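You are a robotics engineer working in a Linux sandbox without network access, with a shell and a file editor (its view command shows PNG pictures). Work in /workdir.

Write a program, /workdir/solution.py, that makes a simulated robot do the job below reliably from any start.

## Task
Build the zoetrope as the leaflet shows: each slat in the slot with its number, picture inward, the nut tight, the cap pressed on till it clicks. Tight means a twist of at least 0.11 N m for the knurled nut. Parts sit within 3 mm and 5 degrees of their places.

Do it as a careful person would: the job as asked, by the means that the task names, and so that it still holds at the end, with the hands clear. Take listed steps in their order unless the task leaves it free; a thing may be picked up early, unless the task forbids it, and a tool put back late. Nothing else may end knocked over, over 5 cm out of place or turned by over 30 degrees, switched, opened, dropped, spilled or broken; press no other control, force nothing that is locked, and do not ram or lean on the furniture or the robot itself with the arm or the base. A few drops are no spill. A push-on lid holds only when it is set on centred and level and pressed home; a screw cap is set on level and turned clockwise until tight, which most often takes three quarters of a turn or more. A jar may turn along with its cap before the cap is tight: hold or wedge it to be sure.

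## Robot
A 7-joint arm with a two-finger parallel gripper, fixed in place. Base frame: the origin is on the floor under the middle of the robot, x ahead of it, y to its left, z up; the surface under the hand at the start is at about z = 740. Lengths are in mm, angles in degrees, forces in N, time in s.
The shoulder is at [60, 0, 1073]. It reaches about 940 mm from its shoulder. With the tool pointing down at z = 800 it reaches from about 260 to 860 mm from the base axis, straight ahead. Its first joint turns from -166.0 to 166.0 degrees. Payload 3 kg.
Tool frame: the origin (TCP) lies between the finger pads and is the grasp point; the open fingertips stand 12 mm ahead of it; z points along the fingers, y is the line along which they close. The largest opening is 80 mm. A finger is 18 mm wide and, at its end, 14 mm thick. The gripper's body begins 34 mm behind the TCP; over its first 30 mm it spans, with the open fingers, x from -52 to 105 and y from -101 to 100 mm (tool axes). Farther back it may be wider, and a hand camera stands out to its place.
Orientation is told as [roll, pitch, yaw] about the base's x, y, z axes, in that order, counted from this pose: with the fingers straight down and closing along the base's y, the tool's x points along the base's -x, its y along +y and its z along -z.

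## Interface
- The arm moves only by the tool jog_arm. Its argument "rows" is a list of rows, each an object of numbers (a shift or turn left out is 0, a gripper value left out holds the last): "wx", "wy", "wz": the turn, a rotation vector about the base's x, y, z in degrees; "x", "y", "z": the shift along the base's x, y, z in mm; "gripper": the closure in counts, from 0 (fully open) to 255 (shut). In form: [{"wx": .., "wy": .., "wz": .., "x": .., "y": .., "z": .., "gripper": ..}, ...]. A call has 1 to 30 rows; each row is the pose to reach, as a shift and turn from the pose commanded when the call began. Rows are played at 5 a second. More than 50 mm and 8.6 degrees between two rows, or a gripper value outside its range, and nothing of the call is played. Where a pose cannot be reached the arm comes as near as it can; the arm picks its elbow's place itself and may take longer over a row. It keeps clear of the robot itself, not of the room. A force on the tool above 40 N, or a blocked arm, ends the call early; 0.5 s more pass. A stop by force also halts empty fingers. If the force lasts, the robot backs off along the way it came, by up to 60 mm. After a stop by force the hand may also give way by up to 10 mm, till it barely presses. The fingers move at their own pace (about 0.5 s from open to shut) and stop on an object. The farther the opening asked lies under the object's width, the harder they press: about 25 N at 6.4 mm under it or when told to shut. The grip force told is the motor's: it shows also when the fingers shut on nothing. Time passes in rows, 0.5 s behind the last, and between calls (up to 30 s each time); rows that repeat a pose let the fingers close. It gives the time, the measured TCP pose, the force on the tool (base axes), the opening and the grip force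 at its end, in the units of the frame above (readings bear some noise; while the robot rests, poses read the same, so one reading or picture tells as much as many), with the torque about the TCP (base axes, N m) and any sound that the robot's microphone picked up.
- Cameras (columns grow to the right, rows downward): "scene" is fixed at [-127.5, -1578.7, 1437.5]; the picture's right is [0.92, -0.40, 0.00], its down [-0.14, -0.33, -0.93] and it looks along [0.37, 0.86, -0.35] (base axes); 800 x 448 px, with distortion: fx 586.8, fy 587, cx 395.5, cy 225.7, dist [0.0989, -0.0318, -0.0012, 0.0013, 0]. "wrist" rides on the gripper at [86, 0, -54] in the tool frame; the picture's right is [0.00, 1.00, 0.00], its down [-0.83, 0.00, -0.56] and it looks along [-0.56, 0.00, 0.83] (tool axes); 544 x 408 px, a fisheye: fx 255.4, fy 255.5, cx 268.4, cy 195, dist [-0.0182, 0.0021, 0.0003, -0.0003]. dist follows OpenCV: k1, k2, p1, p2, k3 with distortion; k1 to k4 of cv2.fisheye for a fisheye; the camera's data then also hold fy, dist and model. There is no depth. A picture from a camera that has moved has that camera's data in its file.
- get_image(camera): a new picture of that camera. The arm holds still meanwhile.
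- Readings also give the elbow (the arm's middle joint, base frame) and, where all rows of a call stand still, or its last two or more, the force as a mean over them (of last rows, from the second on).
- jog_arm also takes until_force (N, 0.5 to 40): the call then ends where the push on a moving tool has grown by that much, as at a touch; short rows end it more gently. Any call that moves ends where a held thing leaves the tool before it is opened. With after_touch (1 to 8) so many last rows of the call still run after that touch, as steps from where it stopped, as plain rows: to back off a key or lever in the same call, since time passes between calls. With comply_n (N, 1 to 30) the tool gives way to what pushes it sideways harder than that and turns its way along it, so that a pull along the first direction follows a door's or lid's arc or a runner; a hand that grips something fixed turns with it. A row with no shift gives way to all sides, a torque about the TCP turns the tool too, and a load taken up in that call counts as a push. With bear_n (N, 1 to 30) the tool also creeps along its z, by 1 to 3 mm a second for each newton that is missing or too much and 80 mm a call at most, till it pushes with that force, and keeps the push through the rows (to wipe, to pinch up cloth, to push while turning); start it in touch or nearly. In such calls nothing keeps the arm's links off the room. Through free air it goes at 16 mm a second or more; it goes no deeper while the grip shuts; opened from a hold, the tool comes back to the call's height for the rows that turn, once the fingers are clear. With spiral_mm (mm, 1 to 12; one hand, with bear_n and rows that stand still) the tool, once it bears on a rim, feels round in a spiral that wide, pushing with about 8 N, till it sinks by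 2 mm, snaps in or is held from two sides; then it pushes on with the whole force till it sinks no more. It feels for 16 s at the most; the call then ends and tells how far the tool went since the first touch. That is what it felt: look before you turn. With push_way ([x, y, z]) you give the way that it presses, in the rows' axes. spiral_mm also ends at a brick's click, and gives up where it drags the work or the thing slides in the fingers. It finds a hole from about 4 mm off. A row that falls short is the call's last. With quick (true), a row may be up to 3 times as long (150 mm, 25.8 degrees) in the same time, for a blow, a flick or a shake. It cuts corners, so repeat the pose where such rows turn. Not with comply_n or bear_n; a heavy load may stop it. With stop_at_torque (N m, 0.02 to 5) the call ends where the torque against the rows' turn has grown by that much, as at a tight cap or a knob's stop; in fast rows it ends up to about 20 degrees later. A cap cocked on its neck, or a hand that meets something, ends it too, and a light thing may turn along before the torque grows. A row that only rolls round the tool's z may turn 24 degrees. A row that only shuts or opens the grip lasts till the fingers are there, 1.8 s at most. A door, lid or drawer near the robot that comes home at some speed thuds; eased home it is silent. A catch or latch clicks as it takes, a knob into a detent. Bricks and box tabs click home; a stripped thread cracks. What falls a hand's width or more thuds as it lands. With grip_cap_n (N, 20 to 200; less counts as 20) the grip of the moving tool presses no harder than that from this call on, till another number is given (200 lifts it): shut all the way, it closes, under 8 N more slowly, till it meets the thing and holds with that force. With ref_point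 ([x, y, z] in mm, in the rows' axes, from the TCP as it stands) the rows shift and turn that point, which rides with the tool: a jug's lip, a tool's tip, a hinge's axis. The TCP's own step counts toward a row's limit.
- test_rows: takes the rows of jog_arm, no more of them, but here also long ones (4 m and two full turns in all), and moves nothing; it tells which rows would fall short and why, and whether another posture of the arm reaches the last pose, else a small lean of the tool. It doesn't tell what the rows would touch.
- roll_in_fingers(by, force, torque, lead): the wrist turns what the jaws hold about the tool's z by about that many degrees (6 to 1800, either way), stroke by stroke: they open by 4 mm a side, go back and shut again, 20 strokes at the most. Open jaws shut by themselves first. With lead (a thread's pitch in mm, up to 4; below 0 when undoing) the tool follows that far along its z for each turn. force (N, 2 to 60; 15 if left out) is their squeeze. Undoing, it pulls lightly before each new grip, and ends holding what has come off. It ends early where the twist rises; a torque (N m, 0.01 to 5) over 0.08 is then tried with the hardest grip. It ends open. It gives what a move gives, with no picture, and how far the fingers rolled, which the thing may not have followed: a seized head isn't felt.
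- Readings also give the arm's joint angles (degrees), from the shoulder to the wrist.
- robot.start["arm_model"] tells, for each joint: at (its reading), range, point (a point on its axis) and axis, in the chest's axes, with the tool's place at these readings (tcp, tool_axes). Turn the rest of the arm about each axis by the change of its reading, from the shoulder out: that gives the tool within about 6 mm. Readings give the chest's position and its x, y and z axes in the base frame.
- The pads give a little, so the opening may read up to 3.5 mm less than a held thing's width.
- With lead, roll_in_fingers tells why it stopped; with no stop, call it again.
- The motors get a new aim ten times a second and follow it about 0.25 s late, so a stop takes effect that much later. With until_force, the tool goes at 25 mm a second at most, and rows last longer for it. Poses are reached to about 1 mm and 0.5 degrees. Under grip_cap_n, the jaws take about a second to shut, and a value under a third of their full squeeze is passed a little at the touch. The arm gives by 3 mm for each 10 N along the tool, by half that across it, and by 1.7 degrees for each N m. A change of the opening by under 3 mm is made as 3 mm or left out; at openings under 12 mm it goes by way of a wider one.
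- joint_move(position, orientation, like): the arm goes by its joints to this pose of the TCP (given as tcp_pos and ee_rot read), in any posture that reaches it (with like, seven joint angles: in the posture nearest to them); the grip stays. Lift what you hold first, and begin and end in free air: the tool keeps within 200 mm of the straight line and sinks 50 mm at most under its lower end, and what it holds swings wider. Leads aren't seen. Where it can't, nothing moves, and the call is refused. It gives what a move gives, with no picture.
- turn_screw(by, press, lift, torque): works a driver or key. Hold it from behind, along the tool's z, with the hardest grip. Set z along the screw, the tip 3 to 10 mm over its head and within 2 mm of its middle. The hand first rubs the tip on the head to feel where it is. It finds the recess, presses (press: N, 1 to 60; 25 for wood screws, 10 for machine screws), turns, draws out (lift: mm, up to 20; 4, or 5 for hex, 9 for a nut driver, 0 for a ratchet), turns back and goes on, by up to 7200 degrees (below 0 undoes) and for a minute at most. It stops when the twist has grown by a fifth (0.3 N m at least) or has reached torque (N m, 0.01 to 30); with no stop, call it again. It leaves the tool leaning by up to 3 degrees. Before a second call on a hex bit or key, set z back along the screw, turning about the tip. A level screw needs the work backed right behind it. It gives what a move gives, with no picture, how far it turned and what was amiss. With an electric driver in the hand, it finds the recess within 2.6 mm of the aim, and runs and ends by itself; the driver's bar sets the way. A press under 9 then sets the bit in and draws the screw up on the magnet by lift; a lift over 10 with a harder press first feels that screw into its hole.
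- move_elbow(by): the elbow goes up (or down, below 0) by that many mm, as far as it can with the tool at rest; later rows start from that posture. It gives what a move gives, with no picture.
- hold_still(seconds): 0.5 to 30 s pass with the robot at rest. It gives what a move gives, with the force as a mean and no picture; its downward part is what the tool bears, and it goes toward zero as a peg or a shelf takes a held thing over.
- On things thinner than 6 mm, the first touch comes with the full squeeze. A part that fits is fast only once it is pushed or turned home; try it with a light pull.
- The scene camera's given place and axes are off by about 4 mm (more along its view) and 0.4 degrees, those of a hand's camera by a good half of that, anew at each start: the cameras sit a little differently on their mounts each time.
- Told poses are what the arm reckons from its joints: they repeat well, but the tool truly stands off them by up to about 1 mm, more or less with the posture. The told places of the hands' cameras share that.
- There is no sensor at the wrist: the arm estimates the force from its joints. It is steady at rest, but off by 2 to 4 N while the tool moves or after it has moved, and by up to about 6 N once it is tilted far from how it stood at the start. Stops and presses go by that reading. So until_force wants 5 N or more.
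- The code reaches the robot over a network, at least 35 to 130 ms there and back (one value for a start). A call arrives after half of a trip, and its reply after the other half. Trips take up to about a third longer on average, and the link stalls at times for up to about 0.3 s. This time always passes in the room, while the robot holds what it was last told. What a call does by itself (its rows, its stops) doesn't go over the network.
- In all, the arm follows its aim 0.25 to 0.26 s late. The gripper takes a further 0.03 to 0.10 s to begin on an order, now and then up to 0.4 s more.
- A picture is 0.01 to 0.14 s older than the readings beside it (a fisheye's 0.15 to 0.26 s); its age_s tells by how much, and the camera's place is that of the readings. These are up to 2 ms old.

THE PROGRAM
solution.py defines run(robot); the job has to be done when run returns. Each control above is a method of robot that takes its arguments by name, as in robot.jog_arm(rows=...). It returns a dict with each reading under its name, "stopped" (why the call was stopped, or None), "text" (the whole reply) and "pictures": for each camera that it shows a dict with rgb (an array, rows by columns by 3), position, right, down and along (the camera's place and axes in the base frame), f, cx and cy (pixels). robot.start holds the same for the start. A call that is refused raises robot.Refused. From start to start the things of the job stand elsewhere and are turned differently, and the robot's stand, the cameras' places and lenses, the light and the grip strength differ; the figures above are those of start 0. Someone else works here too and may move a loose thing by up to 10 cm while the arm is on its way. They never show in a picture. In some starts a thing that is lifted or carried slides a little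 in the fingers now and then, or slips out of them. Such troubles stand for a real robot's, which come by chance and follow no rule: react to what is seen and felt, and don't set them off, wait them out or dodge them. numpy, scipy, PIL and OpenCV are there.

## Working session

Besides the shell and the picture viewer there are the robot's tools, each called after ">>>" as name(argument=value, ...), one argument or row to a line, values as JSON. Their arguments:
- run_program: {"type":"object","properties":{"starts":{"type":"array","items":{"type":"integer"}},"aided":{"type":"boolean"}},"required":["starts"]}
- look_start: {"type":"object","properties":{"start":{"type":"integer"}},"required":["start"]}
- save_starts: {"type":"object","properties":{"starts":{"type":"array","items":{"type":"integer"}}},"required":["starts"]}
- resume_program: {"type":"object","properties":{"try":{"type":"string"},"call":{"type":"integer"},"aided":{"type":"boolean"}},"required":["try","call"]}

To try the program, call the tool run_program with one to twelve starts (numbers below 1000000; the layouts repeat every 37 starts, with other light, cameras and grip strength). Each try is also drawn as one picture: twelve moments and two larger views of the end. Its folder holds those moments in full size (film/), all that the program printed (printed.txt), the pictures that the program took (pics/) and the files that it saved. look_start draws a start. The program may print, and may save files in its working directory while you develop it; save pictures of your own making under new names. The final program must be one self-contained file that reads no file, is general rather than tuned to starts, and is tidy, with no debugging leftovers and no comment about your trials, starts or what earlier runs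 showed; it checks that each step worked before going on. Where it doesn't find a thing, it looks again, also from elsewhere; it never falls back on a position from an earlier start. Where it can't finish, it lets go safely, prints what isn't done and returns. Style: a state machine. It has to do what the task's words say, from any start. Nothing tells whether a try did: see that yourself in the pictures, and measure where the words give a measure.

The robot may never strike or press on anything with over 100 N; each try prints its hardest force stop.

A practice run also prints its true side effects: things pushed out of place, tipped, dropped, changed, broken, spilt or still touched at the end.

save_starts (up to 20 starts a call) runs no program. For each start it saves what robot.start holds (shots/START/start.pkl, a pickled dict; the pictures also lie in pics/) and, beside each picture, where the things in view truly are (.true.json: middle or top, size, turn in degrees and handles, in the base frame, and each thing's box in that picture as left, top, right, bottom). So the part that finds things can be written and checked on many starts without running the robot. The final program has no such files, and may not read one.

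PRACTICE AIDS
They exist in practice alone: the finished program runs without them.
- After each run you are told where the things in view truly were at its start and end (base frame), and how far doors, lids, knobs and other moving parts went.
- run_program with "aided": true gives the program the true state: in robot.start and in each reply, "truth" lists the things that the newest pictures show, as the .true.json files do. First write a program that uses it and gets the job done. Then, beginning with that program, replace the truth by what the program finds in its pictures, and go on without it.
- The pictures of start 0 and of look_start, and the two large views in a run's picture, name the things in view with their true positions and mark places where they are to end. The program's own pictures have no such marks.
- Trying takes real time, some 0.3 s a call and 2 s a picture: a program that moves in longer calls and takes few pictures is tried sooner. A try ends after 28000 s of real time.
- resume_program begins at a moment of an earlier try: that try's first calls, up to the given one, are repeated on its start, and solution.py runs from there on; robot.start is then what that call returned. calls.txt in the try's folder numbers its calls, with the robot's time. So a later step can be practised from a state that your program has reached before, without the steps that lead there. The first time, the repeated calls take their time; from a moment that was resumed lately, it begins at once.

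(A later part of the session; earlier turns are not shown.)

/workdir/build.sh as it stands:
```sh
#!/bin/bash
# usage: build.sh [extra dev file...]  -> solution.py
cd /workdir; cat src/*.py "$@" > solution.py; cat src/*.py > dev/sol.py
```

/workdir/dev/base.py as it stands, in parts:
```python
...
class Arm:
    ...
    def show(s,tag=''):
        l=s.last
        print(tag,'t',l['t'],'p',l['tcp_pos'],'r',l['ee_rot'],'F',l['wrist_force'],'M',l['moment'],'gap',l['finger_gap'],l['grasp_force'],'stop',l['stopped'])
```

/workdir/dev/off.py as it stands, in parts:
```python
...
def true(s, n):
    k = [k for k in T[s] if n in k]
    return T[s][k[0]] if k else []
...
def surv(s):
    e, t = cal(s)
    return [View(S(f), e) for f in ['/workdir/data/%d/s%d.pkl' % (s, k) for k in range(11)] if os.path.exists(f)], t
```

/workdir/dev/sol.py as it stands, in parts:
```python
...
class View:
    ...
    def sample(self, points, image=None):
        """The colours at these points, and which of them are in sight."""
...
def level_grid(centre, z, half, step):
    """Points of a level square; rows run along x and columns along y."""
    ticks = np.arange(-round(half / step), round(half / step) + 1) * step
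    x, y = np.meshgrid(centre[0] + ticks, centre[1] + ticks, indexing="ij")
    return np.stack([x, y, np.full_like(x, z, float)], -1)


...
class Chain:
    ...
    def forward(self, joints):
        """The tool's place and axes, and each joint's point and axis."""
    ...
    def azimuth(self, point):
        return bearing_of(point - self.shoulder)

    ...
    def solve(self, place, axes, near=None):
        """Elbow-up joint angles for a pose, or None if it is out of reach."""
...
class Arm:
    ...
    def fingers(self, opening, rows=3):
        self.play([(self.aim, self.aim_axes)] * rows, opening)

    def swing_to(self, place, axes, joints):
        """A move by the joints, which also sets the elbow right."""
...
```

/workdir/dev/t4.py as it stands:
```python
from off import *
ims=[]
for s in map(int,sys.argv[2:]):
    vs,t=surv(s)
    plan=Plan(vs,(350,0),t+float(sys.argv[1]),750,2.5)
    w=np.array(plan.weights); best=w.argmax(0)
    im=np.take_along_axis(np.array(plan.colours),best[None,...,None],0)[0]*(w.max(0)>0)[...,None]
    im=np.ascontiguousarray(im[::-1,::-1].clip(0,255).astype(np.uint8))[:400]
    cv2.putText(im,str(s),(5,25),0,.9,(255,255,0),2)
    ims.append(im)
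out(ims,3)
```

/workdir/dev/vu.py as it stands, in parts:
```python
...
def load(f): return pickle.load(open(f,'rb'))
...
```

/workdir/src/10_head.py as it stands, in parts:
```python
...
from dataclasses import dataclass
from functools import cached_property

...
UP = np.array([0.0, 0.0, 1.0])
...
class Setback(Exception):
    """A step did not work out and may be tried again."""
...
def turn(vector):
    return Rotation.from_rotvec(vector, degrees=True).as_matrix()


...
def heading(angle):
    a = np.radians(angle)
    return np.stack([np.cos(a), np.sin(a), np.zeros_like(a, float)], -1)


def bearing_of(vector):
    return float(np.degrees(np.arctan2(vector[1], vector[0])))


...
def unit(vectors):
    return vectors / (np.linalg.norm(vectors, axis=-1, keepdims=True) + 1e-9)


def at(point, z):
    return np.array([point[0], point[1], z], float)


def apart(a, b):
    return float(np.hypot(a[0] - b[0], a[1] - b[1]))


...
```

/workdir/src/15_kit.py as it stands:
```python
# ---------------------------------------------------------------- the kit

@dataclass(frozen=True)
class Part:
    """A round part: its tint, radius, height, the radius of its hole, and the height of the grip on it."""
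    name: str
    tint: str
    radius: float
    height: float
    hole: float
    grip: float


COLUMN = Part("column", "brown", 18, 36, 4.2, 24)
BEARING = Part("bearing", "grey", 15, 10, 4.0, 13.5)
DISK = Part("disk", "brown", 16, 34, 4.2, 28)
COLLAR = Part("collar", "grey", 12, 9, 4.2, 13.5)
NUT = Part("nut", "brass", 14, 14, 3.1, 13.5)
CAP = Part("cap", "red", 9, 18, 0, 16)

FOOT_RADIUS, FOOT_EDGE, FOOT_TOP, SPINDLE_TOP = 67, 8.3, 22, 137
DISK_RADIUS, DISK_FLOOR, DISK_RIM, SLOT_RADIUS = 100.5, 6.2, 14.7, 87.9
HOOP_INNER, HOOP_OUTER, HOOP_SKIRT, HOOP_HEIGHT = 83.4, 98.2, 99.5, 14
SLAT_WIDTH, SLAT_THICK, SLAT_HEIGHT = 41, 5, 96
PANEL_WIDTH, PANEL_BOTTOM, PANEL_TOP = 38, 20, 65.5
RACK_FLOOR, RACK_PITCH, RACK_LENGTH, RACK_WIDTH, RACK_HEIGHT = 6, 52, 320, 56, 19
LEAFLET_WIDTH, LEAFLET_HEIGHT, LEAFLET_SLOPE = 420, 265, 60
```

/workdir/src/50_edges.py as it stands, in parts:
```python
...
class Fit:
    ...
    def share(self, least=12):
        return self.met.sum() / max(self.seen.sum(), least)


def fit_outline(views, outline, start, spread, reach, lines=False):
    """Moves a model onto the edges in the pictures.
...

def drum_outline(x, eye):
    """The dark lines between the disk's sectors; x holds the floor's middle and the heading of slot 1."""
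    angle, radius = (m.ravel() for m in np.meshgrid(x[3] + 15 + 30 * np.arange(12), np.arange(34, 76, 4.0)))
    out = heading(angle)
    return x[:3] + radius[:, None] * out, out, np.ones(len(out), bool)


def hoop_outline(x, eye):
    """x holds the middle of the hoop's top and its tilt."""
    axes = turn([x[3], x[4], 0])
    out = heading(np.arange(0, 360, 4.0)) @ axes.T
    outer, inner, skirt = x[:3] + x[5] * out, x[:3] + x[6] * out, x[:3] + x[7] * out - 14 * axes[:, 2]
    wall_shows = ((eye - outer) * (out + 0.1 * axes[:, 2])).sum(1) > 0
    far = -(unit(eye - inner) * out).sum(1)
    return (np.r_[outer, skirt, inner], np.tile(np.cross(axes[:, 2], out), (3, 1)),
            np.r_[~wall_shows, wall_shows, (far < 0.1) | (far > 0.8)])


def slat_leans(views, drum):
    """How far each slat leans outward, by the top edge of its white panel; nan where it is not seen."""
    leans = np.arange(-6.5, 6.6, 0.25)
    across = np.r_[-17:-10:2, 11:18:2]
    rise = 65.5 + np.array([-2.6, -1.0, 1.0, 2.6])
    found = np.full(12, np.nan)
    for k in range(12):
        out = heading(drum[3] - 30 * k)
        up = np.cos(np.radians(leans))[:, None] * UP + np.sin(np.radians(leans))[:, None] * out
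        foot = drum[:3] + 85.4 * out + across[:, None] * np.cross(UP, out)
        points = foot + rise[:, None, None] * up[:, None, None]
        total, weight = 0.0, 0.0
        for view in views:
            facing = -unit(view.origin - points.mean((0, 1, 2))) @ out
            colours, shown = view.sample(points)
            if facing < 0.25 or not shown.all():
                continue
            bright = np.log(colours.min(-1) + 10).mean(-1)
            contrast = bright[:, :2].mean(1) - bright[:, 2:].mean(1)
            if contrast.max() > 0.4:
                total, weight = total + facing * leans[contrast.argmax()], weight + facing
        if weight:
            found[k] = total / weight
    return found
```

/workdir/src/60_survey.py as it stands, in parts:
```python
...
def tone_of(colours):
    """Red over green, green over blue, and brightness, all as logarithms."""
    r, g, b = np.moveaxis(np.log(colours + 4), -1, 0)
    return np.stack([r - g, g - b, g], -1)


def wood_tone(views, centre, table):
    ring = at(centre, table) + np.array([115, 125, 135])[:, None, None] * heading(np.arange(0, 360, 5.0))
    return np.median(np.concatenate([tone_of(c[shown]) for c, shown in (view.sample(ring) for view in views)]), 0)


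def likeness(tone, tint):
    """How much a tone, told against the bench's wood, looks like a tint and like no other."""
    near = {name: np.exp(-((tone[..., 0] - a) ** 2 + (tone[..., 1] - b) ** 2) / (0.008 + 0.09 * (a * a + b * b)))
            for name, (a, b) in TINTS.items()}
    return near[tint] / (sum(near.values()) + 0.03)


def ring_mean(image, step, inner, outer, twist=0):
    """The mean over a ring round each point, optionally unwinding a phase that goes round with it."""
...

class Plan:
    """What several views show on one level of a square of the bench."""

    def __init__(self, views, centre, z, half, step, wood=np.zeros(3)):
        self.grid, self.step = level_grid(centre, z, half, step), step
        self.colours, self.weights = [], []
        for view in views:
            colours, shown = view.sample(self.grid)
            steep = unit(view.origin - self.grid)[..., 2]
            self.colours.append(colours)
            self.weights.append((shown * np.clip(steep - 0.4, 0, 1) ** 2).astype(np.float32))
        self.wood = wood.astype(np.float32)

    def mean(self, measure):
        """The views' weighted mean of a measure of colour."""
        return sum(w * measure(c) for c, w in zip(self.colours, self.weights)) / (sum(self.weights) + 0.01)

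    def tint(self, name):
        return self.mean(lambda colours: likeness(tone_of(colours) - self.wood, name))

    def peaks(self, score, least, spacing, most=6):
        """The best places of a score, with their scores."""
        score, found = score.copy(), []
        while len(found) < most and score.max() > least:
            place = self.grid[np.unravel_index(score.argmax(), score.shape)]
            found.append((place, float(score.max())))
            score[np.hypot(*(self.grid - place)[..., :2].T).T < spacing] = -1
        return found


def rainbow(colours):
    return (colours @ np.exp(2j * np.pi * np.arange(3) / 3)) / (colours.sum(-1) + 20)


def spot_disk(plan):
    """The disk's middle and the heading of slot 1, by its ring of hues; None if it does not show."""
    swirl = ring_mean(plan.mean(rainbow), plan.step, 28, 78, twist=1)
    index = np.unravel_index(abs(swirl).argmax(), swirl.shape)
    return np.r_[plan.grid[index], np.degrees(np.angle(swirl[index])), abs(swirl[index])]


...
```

View /workdir/tmp/a.png

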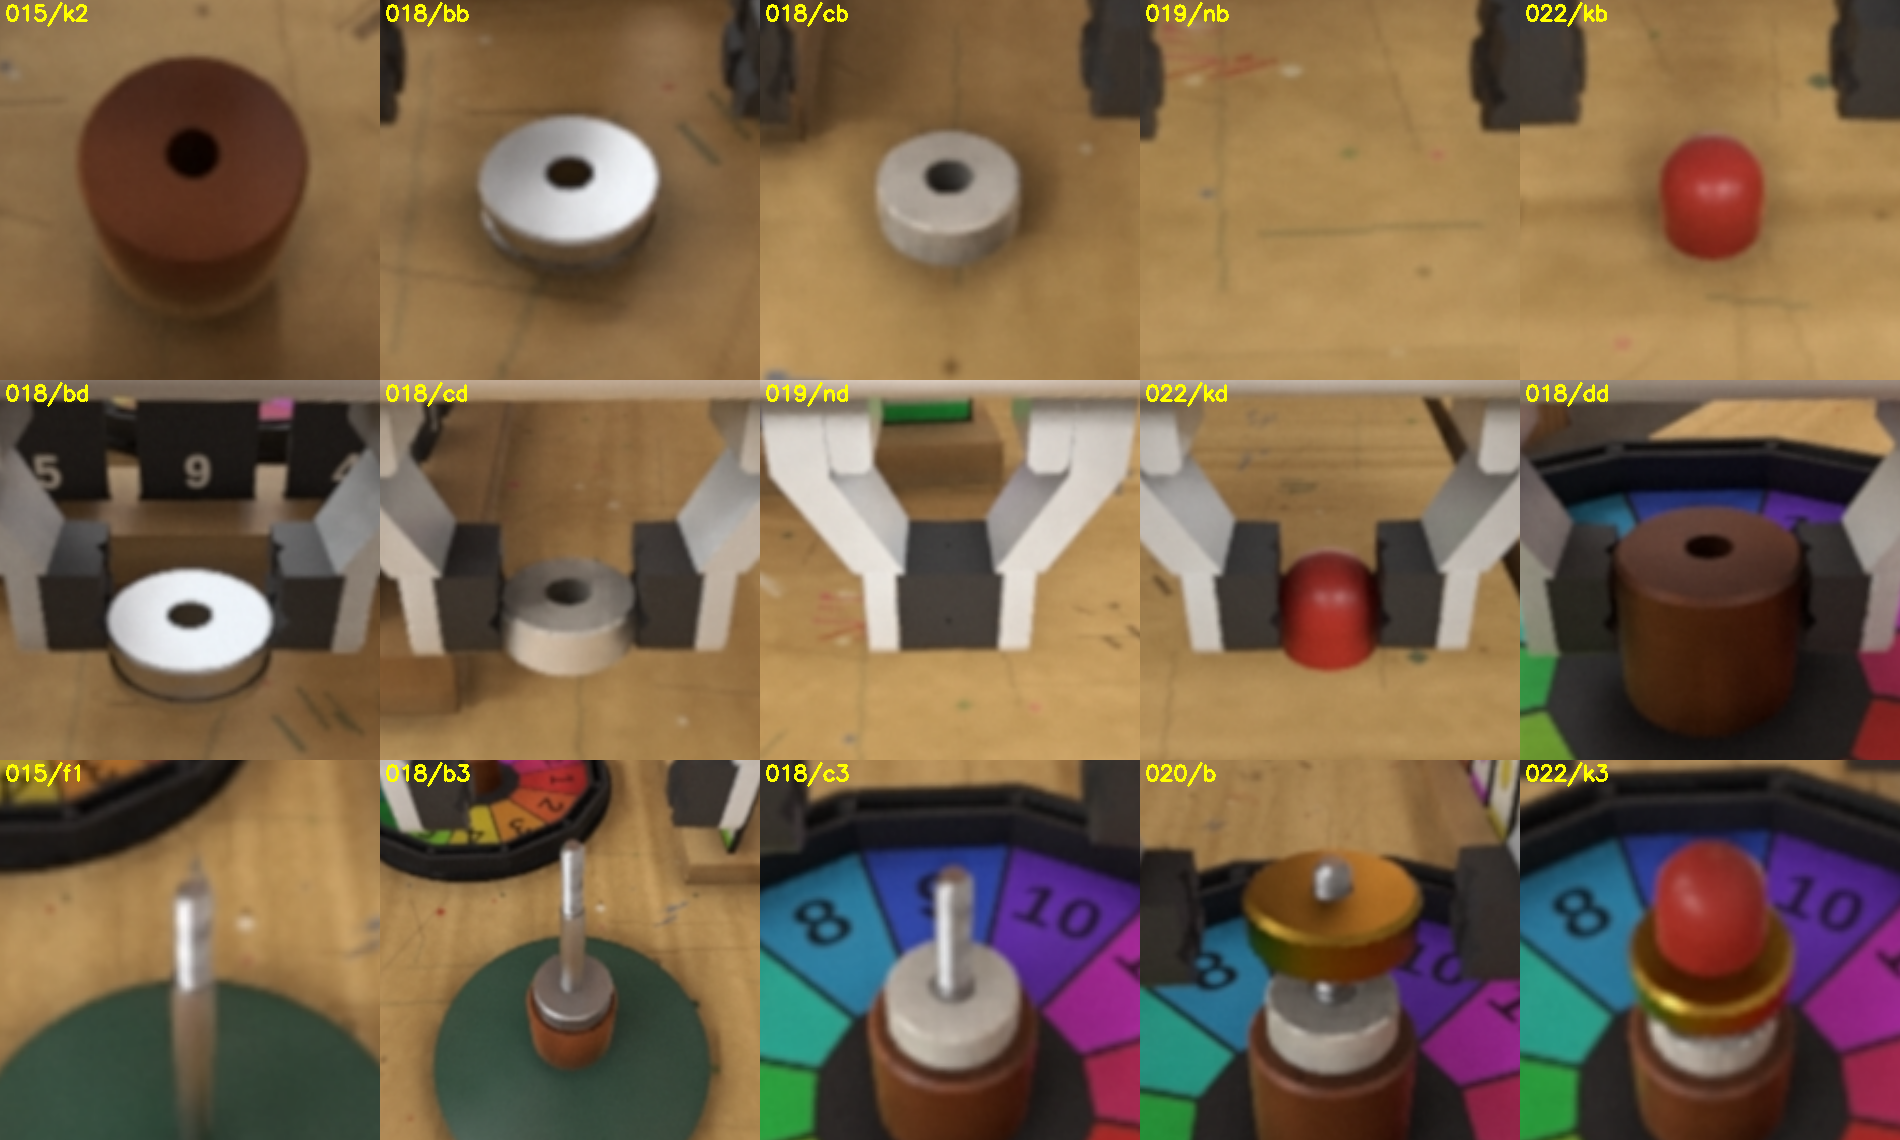

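```bash
cd /workdir && python3 - <<'E'
s=open('src/50_edges.py').read()
a=s.index('def drum_outline'); b=s.index('def slat_leans')
new='''def drum_outline(x, eye):
    """The dark lines between the disk's sectors; x holds the floor's middle and the heading of slot 1."""
    angle, radius = (m.ravel() for m in np.meshgrid(x[3] + 15 + 30 * np.arange(12), np.arange(34, 76, 4.0)))
    out = heading(angle)
    return x[:3] + radius[:, None] * out, out, np.ones(len(out), bool)


def spokes(x, count):
    """The axis of a round thing whose tilt stands in x[3:5], directions out from it, and their tangents."""
    axes = turn([x[3], x[4], 0])
    out = heading(np.arange(count) * 360 / count) @ axes.T
    return axes[:, 2], out, np.cross(axes[:, 2], out)


def foot_outline(x, eye):
    """x holds the middle of the foot's upper edge."""
    out = heading(np.arange(0, 360, 3.0))
    top = x + FOOT_RADIUS * out
    return top, np.cross(UP, out), ((eye - top) * out).sum(1) < 0


def hoop_outline(x, eye):
    """x holds the middle of the hoop's top and its tilt."""
    axis, out, tangents = spokes(x, 90)
    outer, inner = x[:3] + HOOP_OUTER * out, x[:3] + HOOP_INNER * out
    skirt = x[:3] + HOOP_SKIRT * out - HOOP_HEIGHT * axis
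    wall_shows = ((eye - outer) * (out + 0.1 * axis)).sum(1) > 0
    far = -(unit(eye - inner) * out).sum(1)
    return (np.r_[outer, skirt, inner], np.tile(tangents, (3, 1)),
            np.r_[~wall_shows, wall_shows, (far < 0.1) | (far > 0.8)])


def part_outline(part, x, eye):
    """x holds the middle of the part's top and its tilt."""
    axis, out, tangents = spokes(x, 40)
    if part.hole:
        return (np.r_[x[:3] + part.radius * out, x[:3] + part.hole * out[::2]], np.r_[tangents, tangents[::2]],
                np.ones(60, bool))
    base, ball = x[:3] - part.height * axis + part.radius * out, x[:3] - part.radius * axis
    sight = unit(eye - ball)
    side = unit(np.cross(axis, sight))
    angle = np.radians(np.arange(0, 181, 9.0))[:, None]
    dome = np.cos(angle) * side + np.sin(angle) * np.cross(sight, side)
    return (np.r_[base, ball + part.radius * dome], np.r_[tangents, np.cross(sight, dome)],
            np.r_[((eye - base) * out).sum(1) > 0, np.ones(len(dome), bool)])


def slat_outline(x, eye):
    """The black head of an upright slat; x holds the middle of its lower end and where its picture faces."""
    front, along = heading(x[3]), heading(x[3] + 90)
    head = x[:3] + SLAT_HEIGHT * UP
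    ahead, aside = (eye - head) @ front, (eye - head) @ along
    across, down = np.arange(-16, 17, 4.0)[:, None] * along, np.arange(3, 28, 4.0)[:, None] * UP
    half, thick = SLAT_WIDTH / 2 * along, SLAT_THICK / 2 * front
    sides = [head + side * half + (-1 if side * aside > SLAT_WIDTH / 2 else 1) * np.sign(ahead) * thick - down
             for side in (1, -1)]
    panel = x[:3] + PANEL_TOP * UP + thick + across
    return (np.concatenate([head - np.sign(ahead) * thick + across, panel, *sides]),
            np.repeat([along, along, UP, UP], [9, 9, 7, 7], 0), np.repeat([True, ahead > 30, True], [9, 9, 14]))


def rack_outline(filled, x, eye):
    """The slats in the filled slots of a rack; x holds the middle of their lower ends and where they face."""
    each = [slat_outline(x + np.r_[(i - 2.5) * RACK_PITCH * heading(x[3] + 90), 0], eye) for i in filled]
    return tuple(np.concatenate(column) for column in zip(*each))


'''
open('src/50_edges.py','w').write(s[:a]+new+s[b:])
h=open('src/10_head.py').read().replace('from functools import cached_property','from functools import cached_property, partial')
open('src/10_head.py','w').write(h)
s=open('src/60_survey.py').read()
s=s[:s.index('class Plan')]+'''class Plan:
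    """What several views show on one level of a square of the bench."""

    def __init__(self, views, centre, z, half, step, wood=np.zeros(3)):
        self.grid, self.step, self.wood = level_grid(centre, z, half, step), step, wood.astype(np.float32)
        self.colours, self.weights = [], []
        for view in views:
            colours, shown = view.sample(self.grid)
            steep = unit(view.origin - self.grid)[..., 2]
            self.colours.append(colours)
            self.weights.append((shown * np.clip(steep - 0.4, 0, 1) ** 2).astype(np.float32))

    def mean(self, measure):
        """The views' weighted mean of a measure of colour."""
        return sum(w * measure(c) for c, w in zip(self.colours, self.weights)) / (sum(self.weights) + 0.01)

    def tint(self, name):
        return self.mean(lambda colours: likeness(tone_of(colours) - self.wood, name))

    def darker(self, than):
        return self.mean(lambda colours: np.clip((self.wood[2] - than - np.log(colours.max(-1) + 4)) / 0.4, 0, 1))

    def bare(self):
        """Where some view shows the bench's wood."""
        return np.max([(w > 0) * likeness(tone_of(c) - self.wood, "wood") for c, w in zip(self.colours, self.weights)], 0)

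    def within(self, place, radius):
        return np.hypot(self.grid[..., 0] - place[0], self.grid[..., 1] - place[1]) < radius

    def peaks(self, score, least, spacing, most=4):
        """The cells where a score is best, best first."""
        score, found = score.copy(), []
        while len(found) < most and score.max() > least:
            found.append(np.unravel_index(score.argmax(), score.shape))
            score[self.within(self.grid[found[-1]], spacing)] = least
        return found

    def match(self, layers, facings):
        """How well each cell matches a pattern of boxes at best, and with which facing.

        A layer is an image with its boxes: weight, depth from and to, width from and to.
        """
        reach = int(max(np.abs(boxes)[:, 1:].max() for _, boxes in layers) * 1.1 / self.step)
        x, y = np.mgrid[-reach:reach + 1, -reach:reach + 1] * self.step
        scores = np.zeros((len(facings), *self.grid.shape[:2]), np.float32)
        for score, (c, s, _) in zip(scores, heading(facings)):
            u, v = c * x + s * y, c * y - s * x
            for image, boxes in layers:
                masks = [(weight, (u >= u0) & (u <= u1) & (v >= v0) & (v <= v1)) for weight, u0, u1, v0, v1 in boxes]
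                score += cv2.filter2D(image.astype(np.float32), -1, sum(w * m / m.sum() for w, m in masks))
        return scores.max(0), facings[scores.argmax(0)]


def rainbow(colours):
    """Hue as the angle of a complex number, and saturation as its size."""
    return (colours @ np.exp(2j * np.pi * np.arange(3) / 3)) / (colours.sum(-1) + 20)


def spot_disk(plan):
    """The middle of the disk's floor and the heading of slot 1, by the ring of hues; None if it does not show."""
    swirl = ring_mean(plan.mean(rainbow), plan.step, 28, 78, twist=1)
    for cell in plan.peaks(abs(swirl), 0.17, 100, 1):
        return np.r_[plan.grid[cell], np.degrees(np.angle(swirl[cell]))]
    return None


def spot_round(plan, tint, inner, outer, least, masked=False):
    """Places where a ring or disc of this tint stands out from what is round it, best first."""
    alike = plan.tint(tint)
    score = ring_mean(alike, plan.step, inner, 0.9 * outer) - ring_mean(alike, plan.step, outer + 6, outer + 18)
    return [plan.grid[cell] for cell in plan.peaks(np.where(masked, 0, score), least, max(outer, 25))]


def spot_racks(plan, facing):
    """Rows of six black slat heads that face roughly this way, as middle and facing."""
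    boxes = [(1 / 6, -3, 3, v - 18, v + 18) for v in (np.arange(6) - 2.5) * RACK_PITCH]
    boxes += [(-0.5, 14, 26, -150, 150), (-0.5, -26, -14, -150, 150), (-0.2, -3, 3, 164, 200), (-0.2, -3, 3, -200, -164)]
    score, facings = plan.match([(plan.darker(0.35), boxes)], facing + np.arange(-44, 45, 1.5))
    return [np.r_[plan.grid[cell], facings[cell]] for cell in plan.peaks(score, 0.15, 200)]


def spot_leaflet(plan, facing):
    """The middle of the leaflet's lower edge and its facing, by its pale patch with wood round it."""
    bare, half = plan.bare(), LEAFLET_WIDTH / 2
    pale = (1 - bare) * plan.tint("grey")
    score, facings = plan.match([(pale, [(1, -50, -2, -half, half)]),
                                 (bare, [(1, 2, 24, -half, half), (-1, -50, -2, -half, half),
                                         (0.5, -50, 10, half + 4, half + 30), (0.5, -50, 10, -half - 30, -half - 4)])],
                                facing + np.arange(-44, 45, 2.0))
    for cell in plan.peaks(score, 1.7, 200, 1):
        return np.r_[plan.grid[cell], facings[cell]]
    return None


def slat_colour(views, slat):
    """The hue of the ball on a slat's picture, as by rainbow; 0 where no view faces it."""
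    front = heading(slat[3])
    across, up = np.meshgrid(np.arange(-4, 4.1, 2), np.arange(PANEL_BOTTOM + 4, PANEL_TOP - 3, 1.5))
    points = slat[:3] + SLAT_THICK / 2 * front + across[..., None] * heading(slat[3] + 90) + up[..., None] * UP
    total, weight = 0j, 1e-3
    for view in views:
        facing = unit(view.origin - points[0, 0]) @ front
        colours, shown = view.sample(points)
        if facing > 0.2 and shown.all():
            hues = rainbow(colours).mean(1)
            order = np.argsort(abs(hues))
            total, weight = total + facing ** 2 * hues[order[-7:]].mean(), weight + facing ** 2
    return total / weight


'''
open('src/60_survey.py','w').write(s)
E
./build.sh; cd dev; cat > t6.py <<'E'
from off import *
for s in map(int, sys.argv[1:]) if len(sys.argv)>1 else range(37):
    vs, t = surv(s); t0 = time.time()
    d=np.array(true(s,'disk')[0]['centre']); f=np.array(true(s,'foot')[0]['centre'])
    wood = wood_tone(vs, d, t)
    front = bearing_of(f - d) - 90 - 15
    top = Plan(vs, f, t + 97, 560, 3.0, wood)
    line = '%d' % s
    sl = np.array([x['centre'] for x in true(s, 'slat')])
    H=[]
    for r in spot_racks(top, front):
        r[2]=t+6
        F = fit_outline(vs, partial(rack_outline, range(6)), r, [8,8,.01,3], 5); r=F.x
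        pts = r[:3] + ((np.arange(6)-2.5)*52)[:, None] * heading(r[3] + 90)
        e = np.linalg.norm(pts[:, None, :2] - sl[None, :, :2], axis=2).min(1)
        line += ' | %.2f err %.1f' % (F.share(), np.median(e))
        if F.share()>.3: 
            c=np.array([slat_colour(vs, np.r_[p, r[3]]) for p in pts]); H.append((r,c))
    H.sort(key=lambda h: h[0][:3]@heading(front+90))
    line += ' ' + ' '.join(str((np.degrees(np.angle(c))%360).astype(int))+'%.2f'%abs(c).min() for r,c in H)
    L = spot_leaflet(Plan(vs, f, t + 2, 700, 4.0, wood), front)
    print(line, L, '%.1fs' % (time.time() - t0))
E
python3 t6.py
```

```text
0 | 0.44 err 1.0 | 0.42 err 1.0 | 0.04 err 349.6 | 0.10 err 194.2 [169  15 307  50 230  80]0.25 [343   2 195  31 269 124]0.22 [ 691.   -100.    741.22 -169.84] 4.1s
1 | 0.49 err 1.3 | 0.46 err 2.2 | 0.14 err 595.2 | 0.14 err 467.3 [147  16 311  49 229  78]0.10 [344   2 192  31 271 124]0.25 [ 701.    567.    741.25 -133.4 ] 4.1s
2 | 0.40 err 1.9 | 0.39 err 0.8 | 0.07 err 287.8 | 0.10 err 330.8 [170  16 306  50 228  79]0.28 [341   1 195  33 268 128]0.26 [ 684.    154.    741.46 -191.87] 3.7s
3 | 0.77 err 0.6 | 0.64 err 0.6 | 0.16 err 347.4 | 0.11 err 430.6 [168  15 309  49 229  77]0.29 [343   2 193  32 272 126]0.27 [ 525.    576.    741.55 -131.9 ] 3.8s
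4 | 0.59 err 1.8 | 0.09 err 442.8 | 0.10 err 396.1 | 0.10 err 299.2 [340   1 194  35 266 128]0.29 [ 422.    610.    742.   -127.37] 3.6s
5 | 0.39 err 2.3 | 0.39 err 1.6 | 0.09 err 636.0 | 0.13 err 391.4 [169  16 306  51 228  80]0.28 [341   2 193  32 269 127]0.28 [ 485.    652.    741.35 -139.57] 3.7s
6 | 0.36 err 5.3 | 0.22 err 9.0 | 0.16 err 454.5 | 0.06 err 467.0 [337   1 197  34 262 131]0.28 [ 710.    433.    742.   -140.72] 3.2s
7 | 0.30 err 6.3 | 0.34 err 11.2 | 0.11 err 417.5 | 0.08 err 218.0 [162  16 312  49 229  76]0.19 [ 582.    577.    742.   -135.75] 3.0s
8 | 0.41 err 2.6 | 0.33 err 4.3 | 0.10 err 453.9 | 0.08 err 339.8 [169  16 306  51 228  79]0.25 [340   1 194  33 267 129]0.27 [ 496.    555.    741.12 -133.22] 3.8s
9 | 0.52 err 1.3 | 0.45 err 0.8 | 0.12 err 651.0 | 0.14 err 475.6 [  0  16 305  51 228  80]0.00 [342   2 194  33 267 128]0.28 [ 632.    530.    741.94 -131.48] 3.9s
10 | 0.32 err 1.4 | 0.46 err 1.0 | 0.23 err 341.7 | 0.19 err 78.7 [162  15 316  46 232  75]0.20 [346   3 192  28 276 120]0.22 [ 571.    523.    742.03 -133.62] 3.8s
11 | 0.45 err 0.8 | 0.39 err 1.3 | 0.11 err 398.0 | 0.06 err 424.0 [172  16 302  53 227  83]0.29 [338   0 195  35 264 130]0.30 [ 671.    463.    741.34 -136.27] 3.6s
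12 | 0.50 err 2.2 | 0.49 err 1.8 | 0.14 err 434.4 | 0.19 err 27.3 [167  15 311  48 229  76]0.29 [343   2 192  32 271 127]0.28 [ 539.    586.    740.82 -137.24] 3.8s
13 | 0.50 err 2.8 | 0.58 err 2.8 | 0.28 err 438.0 | 0.23 err 363.7 [171  16 304  52 228  82]0.29 [340   1 195  34 265 129]0.27 [ 567.    443.    741.09 -134.77] 3.7s
14 | 0.70 err 1.5 | 0.62 err 1.5 | 0.06 err 521.4 | 0.19 err 377.0 [172  15 304  50 229  80]0.29 [340   1 196  31 267 129]0.29 [ 537.    556.    741.17 -136.27] 3.9s
15 | 0.36 err 2.4 | 0.43 err 2.1 | 0.19 err 273.7 | 0.05 err 355.0 [166  16 309  50 228  80]0.26 [344   2 192  32 270 124]0.25 [ 664.     73.    740.74 -168.38] 3.8s
16 | 0.41 err 0.7 | 0.42 err 1.8 | 0.03 err 339.7 | 0.12 err 256.7 [170  17 303  53 228  81]0.29 [340   2 194  35 265 127]0.28 [ 711.    -79.    741.5  -182.76] 3.6s
17 | 0.46 err 0.8 | 0.52 err 0.6 | 0.15 err 246.7 | 0.05 err 349.1 [167  15 308  50 229  80]0.26 [344   2 194  30 270 117]0.20 [ 681.   -219.    741.62 -192.67] 3.7s
18 | 0.44 err 2.0 | 0.50 err 2.1 | 0.07 err 459.1 | 0.18 err 362.5 [173  15 300  51 229  81]0.27 [338   0 197  32 265 130]0.30 [ 490.    609.    741.64 -130.03] 3.5s
19 | 0.43 err 2.2 | 0.49 err 2.5 | 0.12 err 411.2 | 0.08 err 368.0 [171  16 305  51 228  79]0.30 [339   1 195  33 267 129]0.30 [ 508.    634.    741.15 -135.85] 2.8s
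20 | 0.29 err 2.2 | 0.38 err 1.7 | 0.09 err 425.6 | 0.06 err 383.2 [162  16 313  48 229  77]0.21 [ 626.    538.    741.35 -130.87] 4.0s
21 | 0.56 err 1.4 | 0.16 err 28.2 | 0.16 err 226.0 | 0.07 err 408.0 [169  16 305  51 228  81]0.29 [ 324.   -650.    741.43 -214.19] 3.8s
22 | 0.50 err 3.2 | 0.47 err 3.2 | 0.06 err 651.7 | 0.21 err 402.7 [171  16 304  51 228  80]0.30 [339   1 195  32 266 130]0.30 [ 420.    678.    741.24 -142.73] 3.7s
23 | 0.57 err 1.6 | 0.52 err 0.9 | 0.03 err 389.3 | 0.08 err 449.7 [170  16 307  50 228  79]0.29 [341   1 194  32 268 128]0.28 [ 717.    -95.    741.5  -181.69] 4.1s
24 | 0.20 err 3.5 | 0.33 err 4.2 | 0.09 err 415.3 | 0.09 err 379.8 [342   1 194  32 268 125]0.19 [ 844.    -83.    741.46 -176.55] 4.2s
25 | 0.33 err 3.1 | 0.23 err 10.1 | 0.06 err 353.9 | 0.08 err 156.1 [345   2 192  30 274 123]0.24 [ 447.   580.   742.  -128.9] 3.6s
26 | 0.44 err 2.9 | 0.30 err 3.5 | 0.08 err 361.3 | 0.08 err 428.8 [166  16 309  50 229  80]0.21 [343   2 194  33 270 126]0.24 [ 520.    515.    741.05 -129.55] 3.9s
27 | 0.42 err 1.1 | 0.61 err 1.5 | 0.14 err 356.3 | 0.08 err 414.6 [169  16 307  51 228  81]0.29 [341   1 193  33 268 128]0.28 [ 599.    519.    742.38 -129.85] 3.0s
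28 | 0.53 err 0.7 | 0.45 err 1.4 | 0.07 err 367.2 | 0.16 err 234.7 [169  16 305  51 228  79]0.30 [341   1 194  33 269 128]0.29 [ 696.   -185.    740.54 -184.98] 3.1s
29 | 0.39 err 4.5 | 0.37 err 4.3 | 0.13 err 416.3 | 0.10 err 107.4 [170  16 307  50 229  78]0.29 [343   2 194  32 269 126]0.26 [ 579.    633.    741.51 -135.47] 3.6s
30 | 0.49 err 2.9 | 0.48 err 2.2 | 0.11 err 351.9 | 0.08 err 429.4 [170  16 305  51 228  80]0.29 [340   1 194  34 268 128]0.26 [ 557.    497.    740.69 -132.31] 3.8s
31 | 0.42 err 1.6 | 0.48 err 0.5 | 0.09 err 494.5 | 0.08 err 354.9 [175  14 299  52 229  83]0.28 [337 359 199  32 262 130]0.25 [ 673.    383.    741.74 -126.93] 4.1s
32 | 0.32 err 4.2 | 0.47 err 4.3 | 0.11 err 468.5 | 0.09 err 519.6 [165  16 311  49 228  77]0.29 [344   2 190  32 275 125]0.26 [ 751.    465.    741.47 -126.54] 4.1s
33 | 0.59 err 1.3 | 0.58 err 1.4 | 0.23 err 383.3 | 0.15 err 456.2 [173  15 301  51 229  81]0.31 [339   1 197  32 265 130]0.29 [ 534.    557.    741.01 -134.77] 4.2s
34 | 0.52 err 2.1 | 0.60 err 1.9 | 0.07 err 495.5 | 0.19 err 364.9 [171  16 304  52 228  82]0.28 [340   1 195  33 265 129]0.29 [ 548.    589.    741.46 -138.86] 4.1s
35 | 0.30 err 3.6 | 0.31 err 2.8 | 0.13 err 476.1 | 0.15 err 424.6 [341   1 196  32 265 127]0.26 [ 769.    431.    741.   -129.41] 4.0s
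36 | 0.36 err 1.1 | 0.27 err 16.6 | 0.10 err 806.3 | 0.14 err 287.8 [170  16 303  52 228  81]0.29 [ 449.   -542.    740.99 -225.95] 3.5s
```

```bash
cd /workdir
python3 - <<'E'
k=open('src/15_kit.py').read()
k=k.replace("LEAFLET_WIDTH,","SLAT_HUES = np.array([2, 16, 32, 50, 80, 127, 169, 194, 228, 268, 306, 341])\nLEAFLET_WIDTH,")
open('src/15_kit.py','w').write(k)
E
cat > src/70_bench.py <<'E'
# ---------------------------------------------------------------- what is known of the bench

def circle_points(centre, radius, z):
    return at(centre, z) + radius * heading(np.linspace(0, 360, int(radius) + 6, endpoint=False))


def panel_points(pose, depths, width, heights):
    """Rows of points across something that faces along pose[3], one for each depth and height."""
    across = np.linspace(-width / 2, width / 2, int(width / 8) + 2)[:, None] * heading(pose[3] + 90)
    return np.concatenate([pose[:3] + d * heading(pose[3]) + h * UP + across
                           for d, h in np.broadcast(depths, heights)])


def slat_points(pose):
    return panel_points(pose, [[-SLAT_THICK / 2], [SLAT_THICK / 2]], SLAT_WIDTH, np.linspace(16, SLAT_HEIGHT, 9))


@dataclass
class Rack:
    """The middle of the slats' lower ends with the way they face, and each slot's number (0 when empty)."""
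    pose: np.ndarray
    numbers: list

    def slot(self, index):
        return self.pose + np.r_[(index - 2.5) * RACK_PITCH * heading(self.pose[3] + 90), 0]

    def filled(self):
        return [index for index, number in enumerate(self.numbers) if number]


class Bench:
    """Where everything was seen last."""

    def __init__(self):
        self.table = 740.0
        self.wood = None
        self.bare = None
        self.foot = None
        self.drum = None
        self.hoop = None
        self.leaflet = None
        self.loose = {}
        self.racks = []
        self.stack = []
        self.seated = set()

    def stack_top(self):
        return self.table + FOOT_TOP + sum(part.height for part in self.stack)

    def slot(self, number, turned=0.0):
        """The pose of a slat in this slot of the drum, picture inward."""
        out = self.drum[3] + turned - 30 * (number - 1)
        return np.r_[self.drum[:3] + SLOT_RADIUS * heading(out), out + 180]

    def rack_of(self, number):
        return next(((rack, rack.numbers.index(number)) for rack in self.racks if number in rack.numbers), None)

    def tallest(self):
        """The height of the highest thing but the leaflet."""
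        return self.drum[2] + SLAT_HEIGHT if self.seated else self.table + SPINDLE_TOP + 10

    def solids(self, without=None):
        """Points on everything that stands on the bench, but for one part, slat number or "hoop"."""
        table, points = self.table, [np.zeros((1, 3))]
        if self.foot is not None:
            points += [circle_points(self.foot, r, table + z) for r, z in ((FOOT_RADIUS, 9), (45, 15), (22, FOOT_TOP))]
            points += [circle_points(self.foot, 9 if CAP in self.stack else 4, table + z)
                       for z in np.arange(SPINDLE_TOP + 9 * (CAP in self.stack), FOOT_TOP, -10)]
        if self.drum is not None and without is not DISK:
            points += [circle_points(self.drum, r, self.drum[2] - DISK_FLOOR + z)
                       for r, z in ((DISK_RADIUS, DISK_RIM), (82, DISK_RIM), (DISK.radius, DISK.height))]
        if self.hoop is not None and without != "hoop":
            points += [circle_points(self.hoop, r, self.hoop[2]) for r in (HOOP_INNER, HOOP_SKIRT)]
        points += [circle_points(place, r, table + part.height) for part, place in self.loose.items()
                   if part is not without for r in (3, part.radius)]
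        points += [slat_points(self.slot(number)) for number in self.seated if number != without]
        for rack in self.racks:
            points.append(panel_points(rack.pose, np.linspace(-RACK_WIDTH, RACK_WIDTH, 5) / 2, RACK_LENGTH,
                                       RACK_HEIGHT - RACK_FLOOR))
            points += [slat_points(rack.slot(index)) for index in rack.filled() if rack.numbers[index] != without]
        if self.leaflet is not None:
            heights = np.arange(0, LEAFLET_HEIGHT + 8, 10.0)
            points.append(panel_points(self.leaflet, -heights / np.tan(np.radians(LEAFLET_SLOPE)), LEAFLET_WIDTH, heights))
            points.append(panel_points(self.leaflet, np.arange(-195, 0, 15), LEAFLET_WIDTH, 3))
        return np.concatenate(points)


E
cat > src/75_pilot.py <<'E'
# ---------------------------------------------------------------- moving clear of things

# Boxes in the tool frame, mirrored in y: x from and to, y from and to, z from and to.
HAND = np.array([[-21, 21, 0, 102, -100, -34], [-53, 0, 0, 17, -86, -44], [73, 113, 0, 16, -95, -50],
                 [0, 80, 0, 16, -100, -68], [-44, 44, 0, 44, -170, -100]], float)
FINGERS = np.array([[-9, 9, 0, 14.5, -5, 12], [-10, 10, 0, 27, -34, -5]], float)
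LINK_RADIUS = 62


@dataclass
class Grip:
    """A pose of the tool with its opening, and how much it is disliked."""
    place: np.ndarray
    axes: np.ndarray
    opening: float
    cost: float = 0.0

    def raised(self, by):
        return Grip(self.place + by * UP, self.axes, self.opening, self.cost)


def box_distance(points, boxes):
    outside = np.maximum(np.maximum(boxes[:, 0::2] - points[:, None], points[:, None] - boxes[:, 1::2]), 0)
    return np.sqrt((outside ** 2).sum(-1).min(initial=1e6))


def box_depth(boxes, axes):
    """How far below the TCP the lowest corner of mirrored boxes lies."""
    return max(np.maximum(-axes[2] * low, -axes[2] * high).sum()
               for low, high in (([x0, -y1, z0], [x1, y1, z1]) for x0, x1, _, y1, z0, z1 in boxes))


def finger_boxes(opening):
    return FINGERS + np.array([0, 0, 1, 1, 0, 0]) * opening / 2


class Pilot:
    """Chooses poses that the arm reaches with room to spare, and takes it there over the top of things."""

    def __init__(self, arm, bench):
        self.arm, self.chain, self.bench = arm, arm.chain, bench
        self.load = None

    def room(self, grip, solids):
        """The hand's least distance from the bench and these points; the fingers may come a little nearer."""
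        local = (solids[np.abs(solids - grip.place).max(1) < 220] - grip.place) @ grip.axes
        local[:, 1] = abs(local[:, 1])
        return min(box_distance(local, HAND), box_distance(local, finger_boxes(grip.opening)) + 4,
                   grip.place[2] - box_depth(HAND, grip.axes) - self.bench.table)

    def link_room(self, joints, solids):
        tip, tool, points, pivots = self.chain.forward(joints)
        behind = tip - 207 * tool[:, 2]
        wrist = points[5] + pivots[5] * ((behind - points[5]) @ pivots[5])
        forearm = pivots[4] * np.sign((self.chain.shoulder - wrist) @ pivots[4])
        centres = np.array([behind, wrist, wrist + 70 * forearm, wrist + 140 * forearm])
        return np.linalg.norm(solids[solids[:, 2] > centres[:, 2].min() - 120, None] - centres, axis=2).min(initial=1e3) - LINK_RADIUS

    def reaches(self, grip, rises=(0,)):
        return all(self.chain.solve(grip.place + rise * UP, grip.axes) is not None for rise in rises)

    def choose(self, grips, without=None, rises=(0,)):
        """The least disliked grip that has room and can be reached at all these rises; None if there is none."""
        solids = self.bench.solids(without)
        rated = [(grip.cost + np.clip(25 - room, 0, 25) ** 2 / 8, index)
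                 for index, grip in enumerate(grips) if (room := self.room(grip, solids)) > 4]
        for _, index in sorted(rated):
            grip = grips[index]
            if self.reaches(grip, rises) and self.link_room(self.chain.solve(grip.place, grip.axes), solids) > 5:
                return grip
        return None

    def within_reach(self, place, axes):
        """The nearest place at this height and azimuth that the arm reaches; None if there is none."""
        inward = heading(self.chain.azimuth(place)) * np.sign(550 - apart(place, self.chain.shoulder))
        return next((place + shift * inward for shift in range(0, 200, 10)
                     if self.chain.solve(place + shift * inward, axes) is not None), None)

    def _climb(self, place, axes, height):
        """Places from here up to a height, straight above it as far as the arm's reach allows."""
        way = [np.array(place, float)]
        for z in np.linspace(place[2], height, int(np.ceil((height - place[2]) / 30)) + 1)[1:]:
            way.append(self.within_reach(at(way[-1], z), axes))
            if way[-1] is None:
                return None
        return way

    def _swing_is_clear(self, start, end, solids):
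        tall = solids[solids[:, 2] > self.bench.table + 60]
        for joints in np.linspace(start, end, int(np.abs(end - start).max() / 4) + 2):
            place, axes = self.chain.forward(joints)[:2]
            room = min(self.room(Grip(place, axes, 80), tall), self.link_room(joints, tall))
            if self.load is not None:
                load_axes, box = self.load
                room = min(room, box_distance((tall - place) @ axes @ load_axes, box))
            if room < 12:
                return False
        return True

    def _route(self, goal, without):
        """The way up, the joints to swing through and the way down."""
        arm, solids = self.arm, self.bench.solids(without)
        drop = 12 if self.load is None else -self.load[1][0, 4]
        lowest = max(self.bench.tallest() + drop + 16, arm.aim[2], goal.place[2])
        for height, via in product(np.arange(lowest, max(1100, lowest + 1), 40), (False, True)):
            up, down = self._climb(arm.aim, arm.aim_axes, height), self._climb(goal.place, goal.axes, height)
            if up is None or down is None:
                continue
            start, end = self.chain.solve(up[-1], arm.aim_axes, arm.joints), self.chain.solve(down[-1], goal.axes)
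            if end is None:
                continue
            stops = [arm.joints if start is None else start, end]
            if via:
                middle = (stops[0] + end) / 2
                stops.insert(1, np.r_[middle[0], -15, 0, 130, 0, 60, middle[6]])
            if all(self._swing_is_clear(a, b, solids) for a, b in zip(stops, stops[1:])):
                return up, stops, down[::-1]
        raise Setback("there is no clear way to the next pose")

    def travel(self, goal, without=None):
        """Goes up, swings across and comes down to a pose; empty fingers take its opening on the way."""
        arm = self.arm
        up, stops, down = self._route(goal, without)
        arm.follow([(place, arm.aim_axes) for place in up[1:]])
        if self.load is None and abs(arm.gap - goal.opening) > 3:
            arm.fingers(goal.opening, 1)
        legs = [joints for a, b in zip(stops, stops[1:])
                for joints in np.linspace(a, b, int(abs(b[0] - a[0]) / 60) + 2)[1:]]
        for joints in legs[:-1]:
            arm.swing_to(*self.chain.forward(joints)[:2], joints)
        arm.swing_to(down[0], goal.axes, legs[-1])
        arm.follow([(place, goal.axes) for place in down[1:]])


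E
python3 - <<'E'
h=open('/workdir/src/10_head.py').read().replace('from functools import cached_property, partial','from enum import Enum, auto\nfrom functools import cached_property, partial\nfrom itertools import product')
open('/workdir/src/10_head.py','w').write(h)
E
grep -h "stopped\|falls short\|out of reach\|left the\|leaves" -r runs/0[12]*_start0/printed.txt runs/03*_start0/printed.txt | cut -c1-400 | sort | uniq -c | sort -rn | head -12; head -5 runs/032_start0/calls.txt; python3 - <<'E'
import pickle
st=pickle.load(open('/workdir/shots/0/start.pkl','rb')); print(st.keys()); print(st['arm_model']); print(st['text'])
E
```

```text
      3 stopped: the jaws are shut, and hold nothing
      1 tool x 90 y 0 hit at 51.3 [553.   11.6] [-0.5, 0.6, 1.0] stopped in row 20: the force on the tool changed by as much as was asked; the commanded pose now lies on the row's line, as far along as the tool got
      1 tool x 75 y 0 hit at 61.7 [537.9  11.5] [0.1, 0.7, -0.6] stopped in row 26: the force on the tool changed by as much as was asked; the commanded pose now lies on the row's line, as far along as the tool got
      1 tool x 60 y 0 hit at 75.6 [522.2  11.7] [0.0, -0.3, 0.8] stopped in row 5: the force on the tool changed by as much as was asked; the commanded pose now lies on the row's line, as far along as the tool got
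      1 tool x 45 y 0 hit at 80.9 [508.4  11.6] [-1.1, 0.1, -0.1] stopped in row 12: the force on the tool changed by as much as was asked; the commanded pose now lies on the row's line, as far along as the tool got
      1 tool x 32 y 0 hit at 85.9 [494.9  12.2] [-0.5, 0.8, 0.1] stopped in row 17: the force on the tool changed by as much as was asked; the commanded pose now lies on the row's line, as far along as the tool got
      1 tool x 24 y 0 hit at 88.3 [487.4  12. ] [-0.4, 0.9, 1.5] stopped in row 17: the force on the tool changed by as much as was asked; the commanded pose now lies on the row's line, as far along as the tool got
      1 tool x 15 y 0 hit at 33.8 [477.6  12.7] [-0.9, 0.2, 0.7] stopped in row 12: the force on the tool changed by as much as was asked; the commanded pose now lies on the row's line, as far along as the tool got
      1 tool x 110 y 0 hit at 70.1 [574.4  12.4] [-0.9, -0.4, 0.2] stopped in row 29: the force on the tool changed by as much as was asked; the commanded pose now lies on the row's line, as far along as the tool got
      1 tool x 100 y 0 hit at 53.2 [563.6  11.6] [-0.7, -0.4, 1.6] stopped in row 21: the force on the tool changed by as much as was asked; the commanded pose now lies on the row's line, as far along as the tool got
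      1 tool x 0 y 80 hit at 33.8 [464.  -67.7] [-0.3, 0.4, -0.5] stopped in row 12: the force on the tool changed by as much as was asked; the commanded pose now lies on the row's line, as far along as the tool got
      1 tool x 0 y 104 hit at 71.7 [462.7 -92.9] [-0.7, 0.2, 0.1] stopped in row 29: the force on the tool changed by as much as was asked; the commanded pose now lies on the row's line, as far along as the tool got
1 2.1 s joint_move
2 2.9 s jog_arm
3 4.0 s hold_still
4 4.1 s get_image
5 5.4 s joint_move
dict_keys(['stopped', 'text', 't', 'tcp_pos', 'ee_rot', 'wrist_force', 'moment', 'finger_gap', 'grasp_force', 'joint angles', 'elbow', 'chest position', 'chest axes', 'pictures', 'arm_model'])
{'at': [34.06, -18.35, 1.77, 140.72, 0.68, 57.6, 35.39], 'range': [[-164.0, 164.0], [-99.0, 99.0], [-164.0, 164.0], [6.0, 174.0], [-164.0, 164.0], [-33.0, 179.0], [-209.0, 119.0]], 'point': [[60.0, 0.0, 0.0], [60.0, 0.0, 0.0], [-22.4, -55.7, 299.9], [41.0, -9.8, 325.9], [340.9, 204.4, 189.9], [340.9, 204.4, 189.9], [412.6, 255.4, 83.0]], 'axis': [[0.0, 0.0, 1.0], [-0.56, 0.8285, 0.0], [-0.2608, -0.1763, 0.9492], [-0.5841, 0.8116, -0.0097], [0.6885, 0.4891, -0.5355], [-0.579, 0.8154, 0.0002], [0.0002, 0.0005, -1.0]], 'slides': [False, False, False, False, False, False, False], 'tcp': [412.7, 255.4, -17.0], 'tool_axes': [[-1.0, 0.0002, -0.0002], [0.0002, 1.0, 0.0005], [0.0002, 0.0005, -1.0]]}
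t: 0.0
tcp_pos: [412.7, 255.3, 1056.0]
ee_rot: [0.0, 0.0, 0.0]
wrist_force: [0.0, 0.0, 0.0]
moment: [0.0, 0.0, 0.0]
finger_gap: 80.1
grasp_force: 0.1
joint angles: [34.1, -18.3, 1.8, 140.7, 0.7, 57.6, 35.4]
elbow: [41.0, -10.0, 1399.1]
chest position: [-0.2, -0.1, 1073.0]
chest axes: [[1.0, -0.0002, 0.0], [0.0002, 1.0, 0.0], [0.0, 0.0, 1.0]]
```

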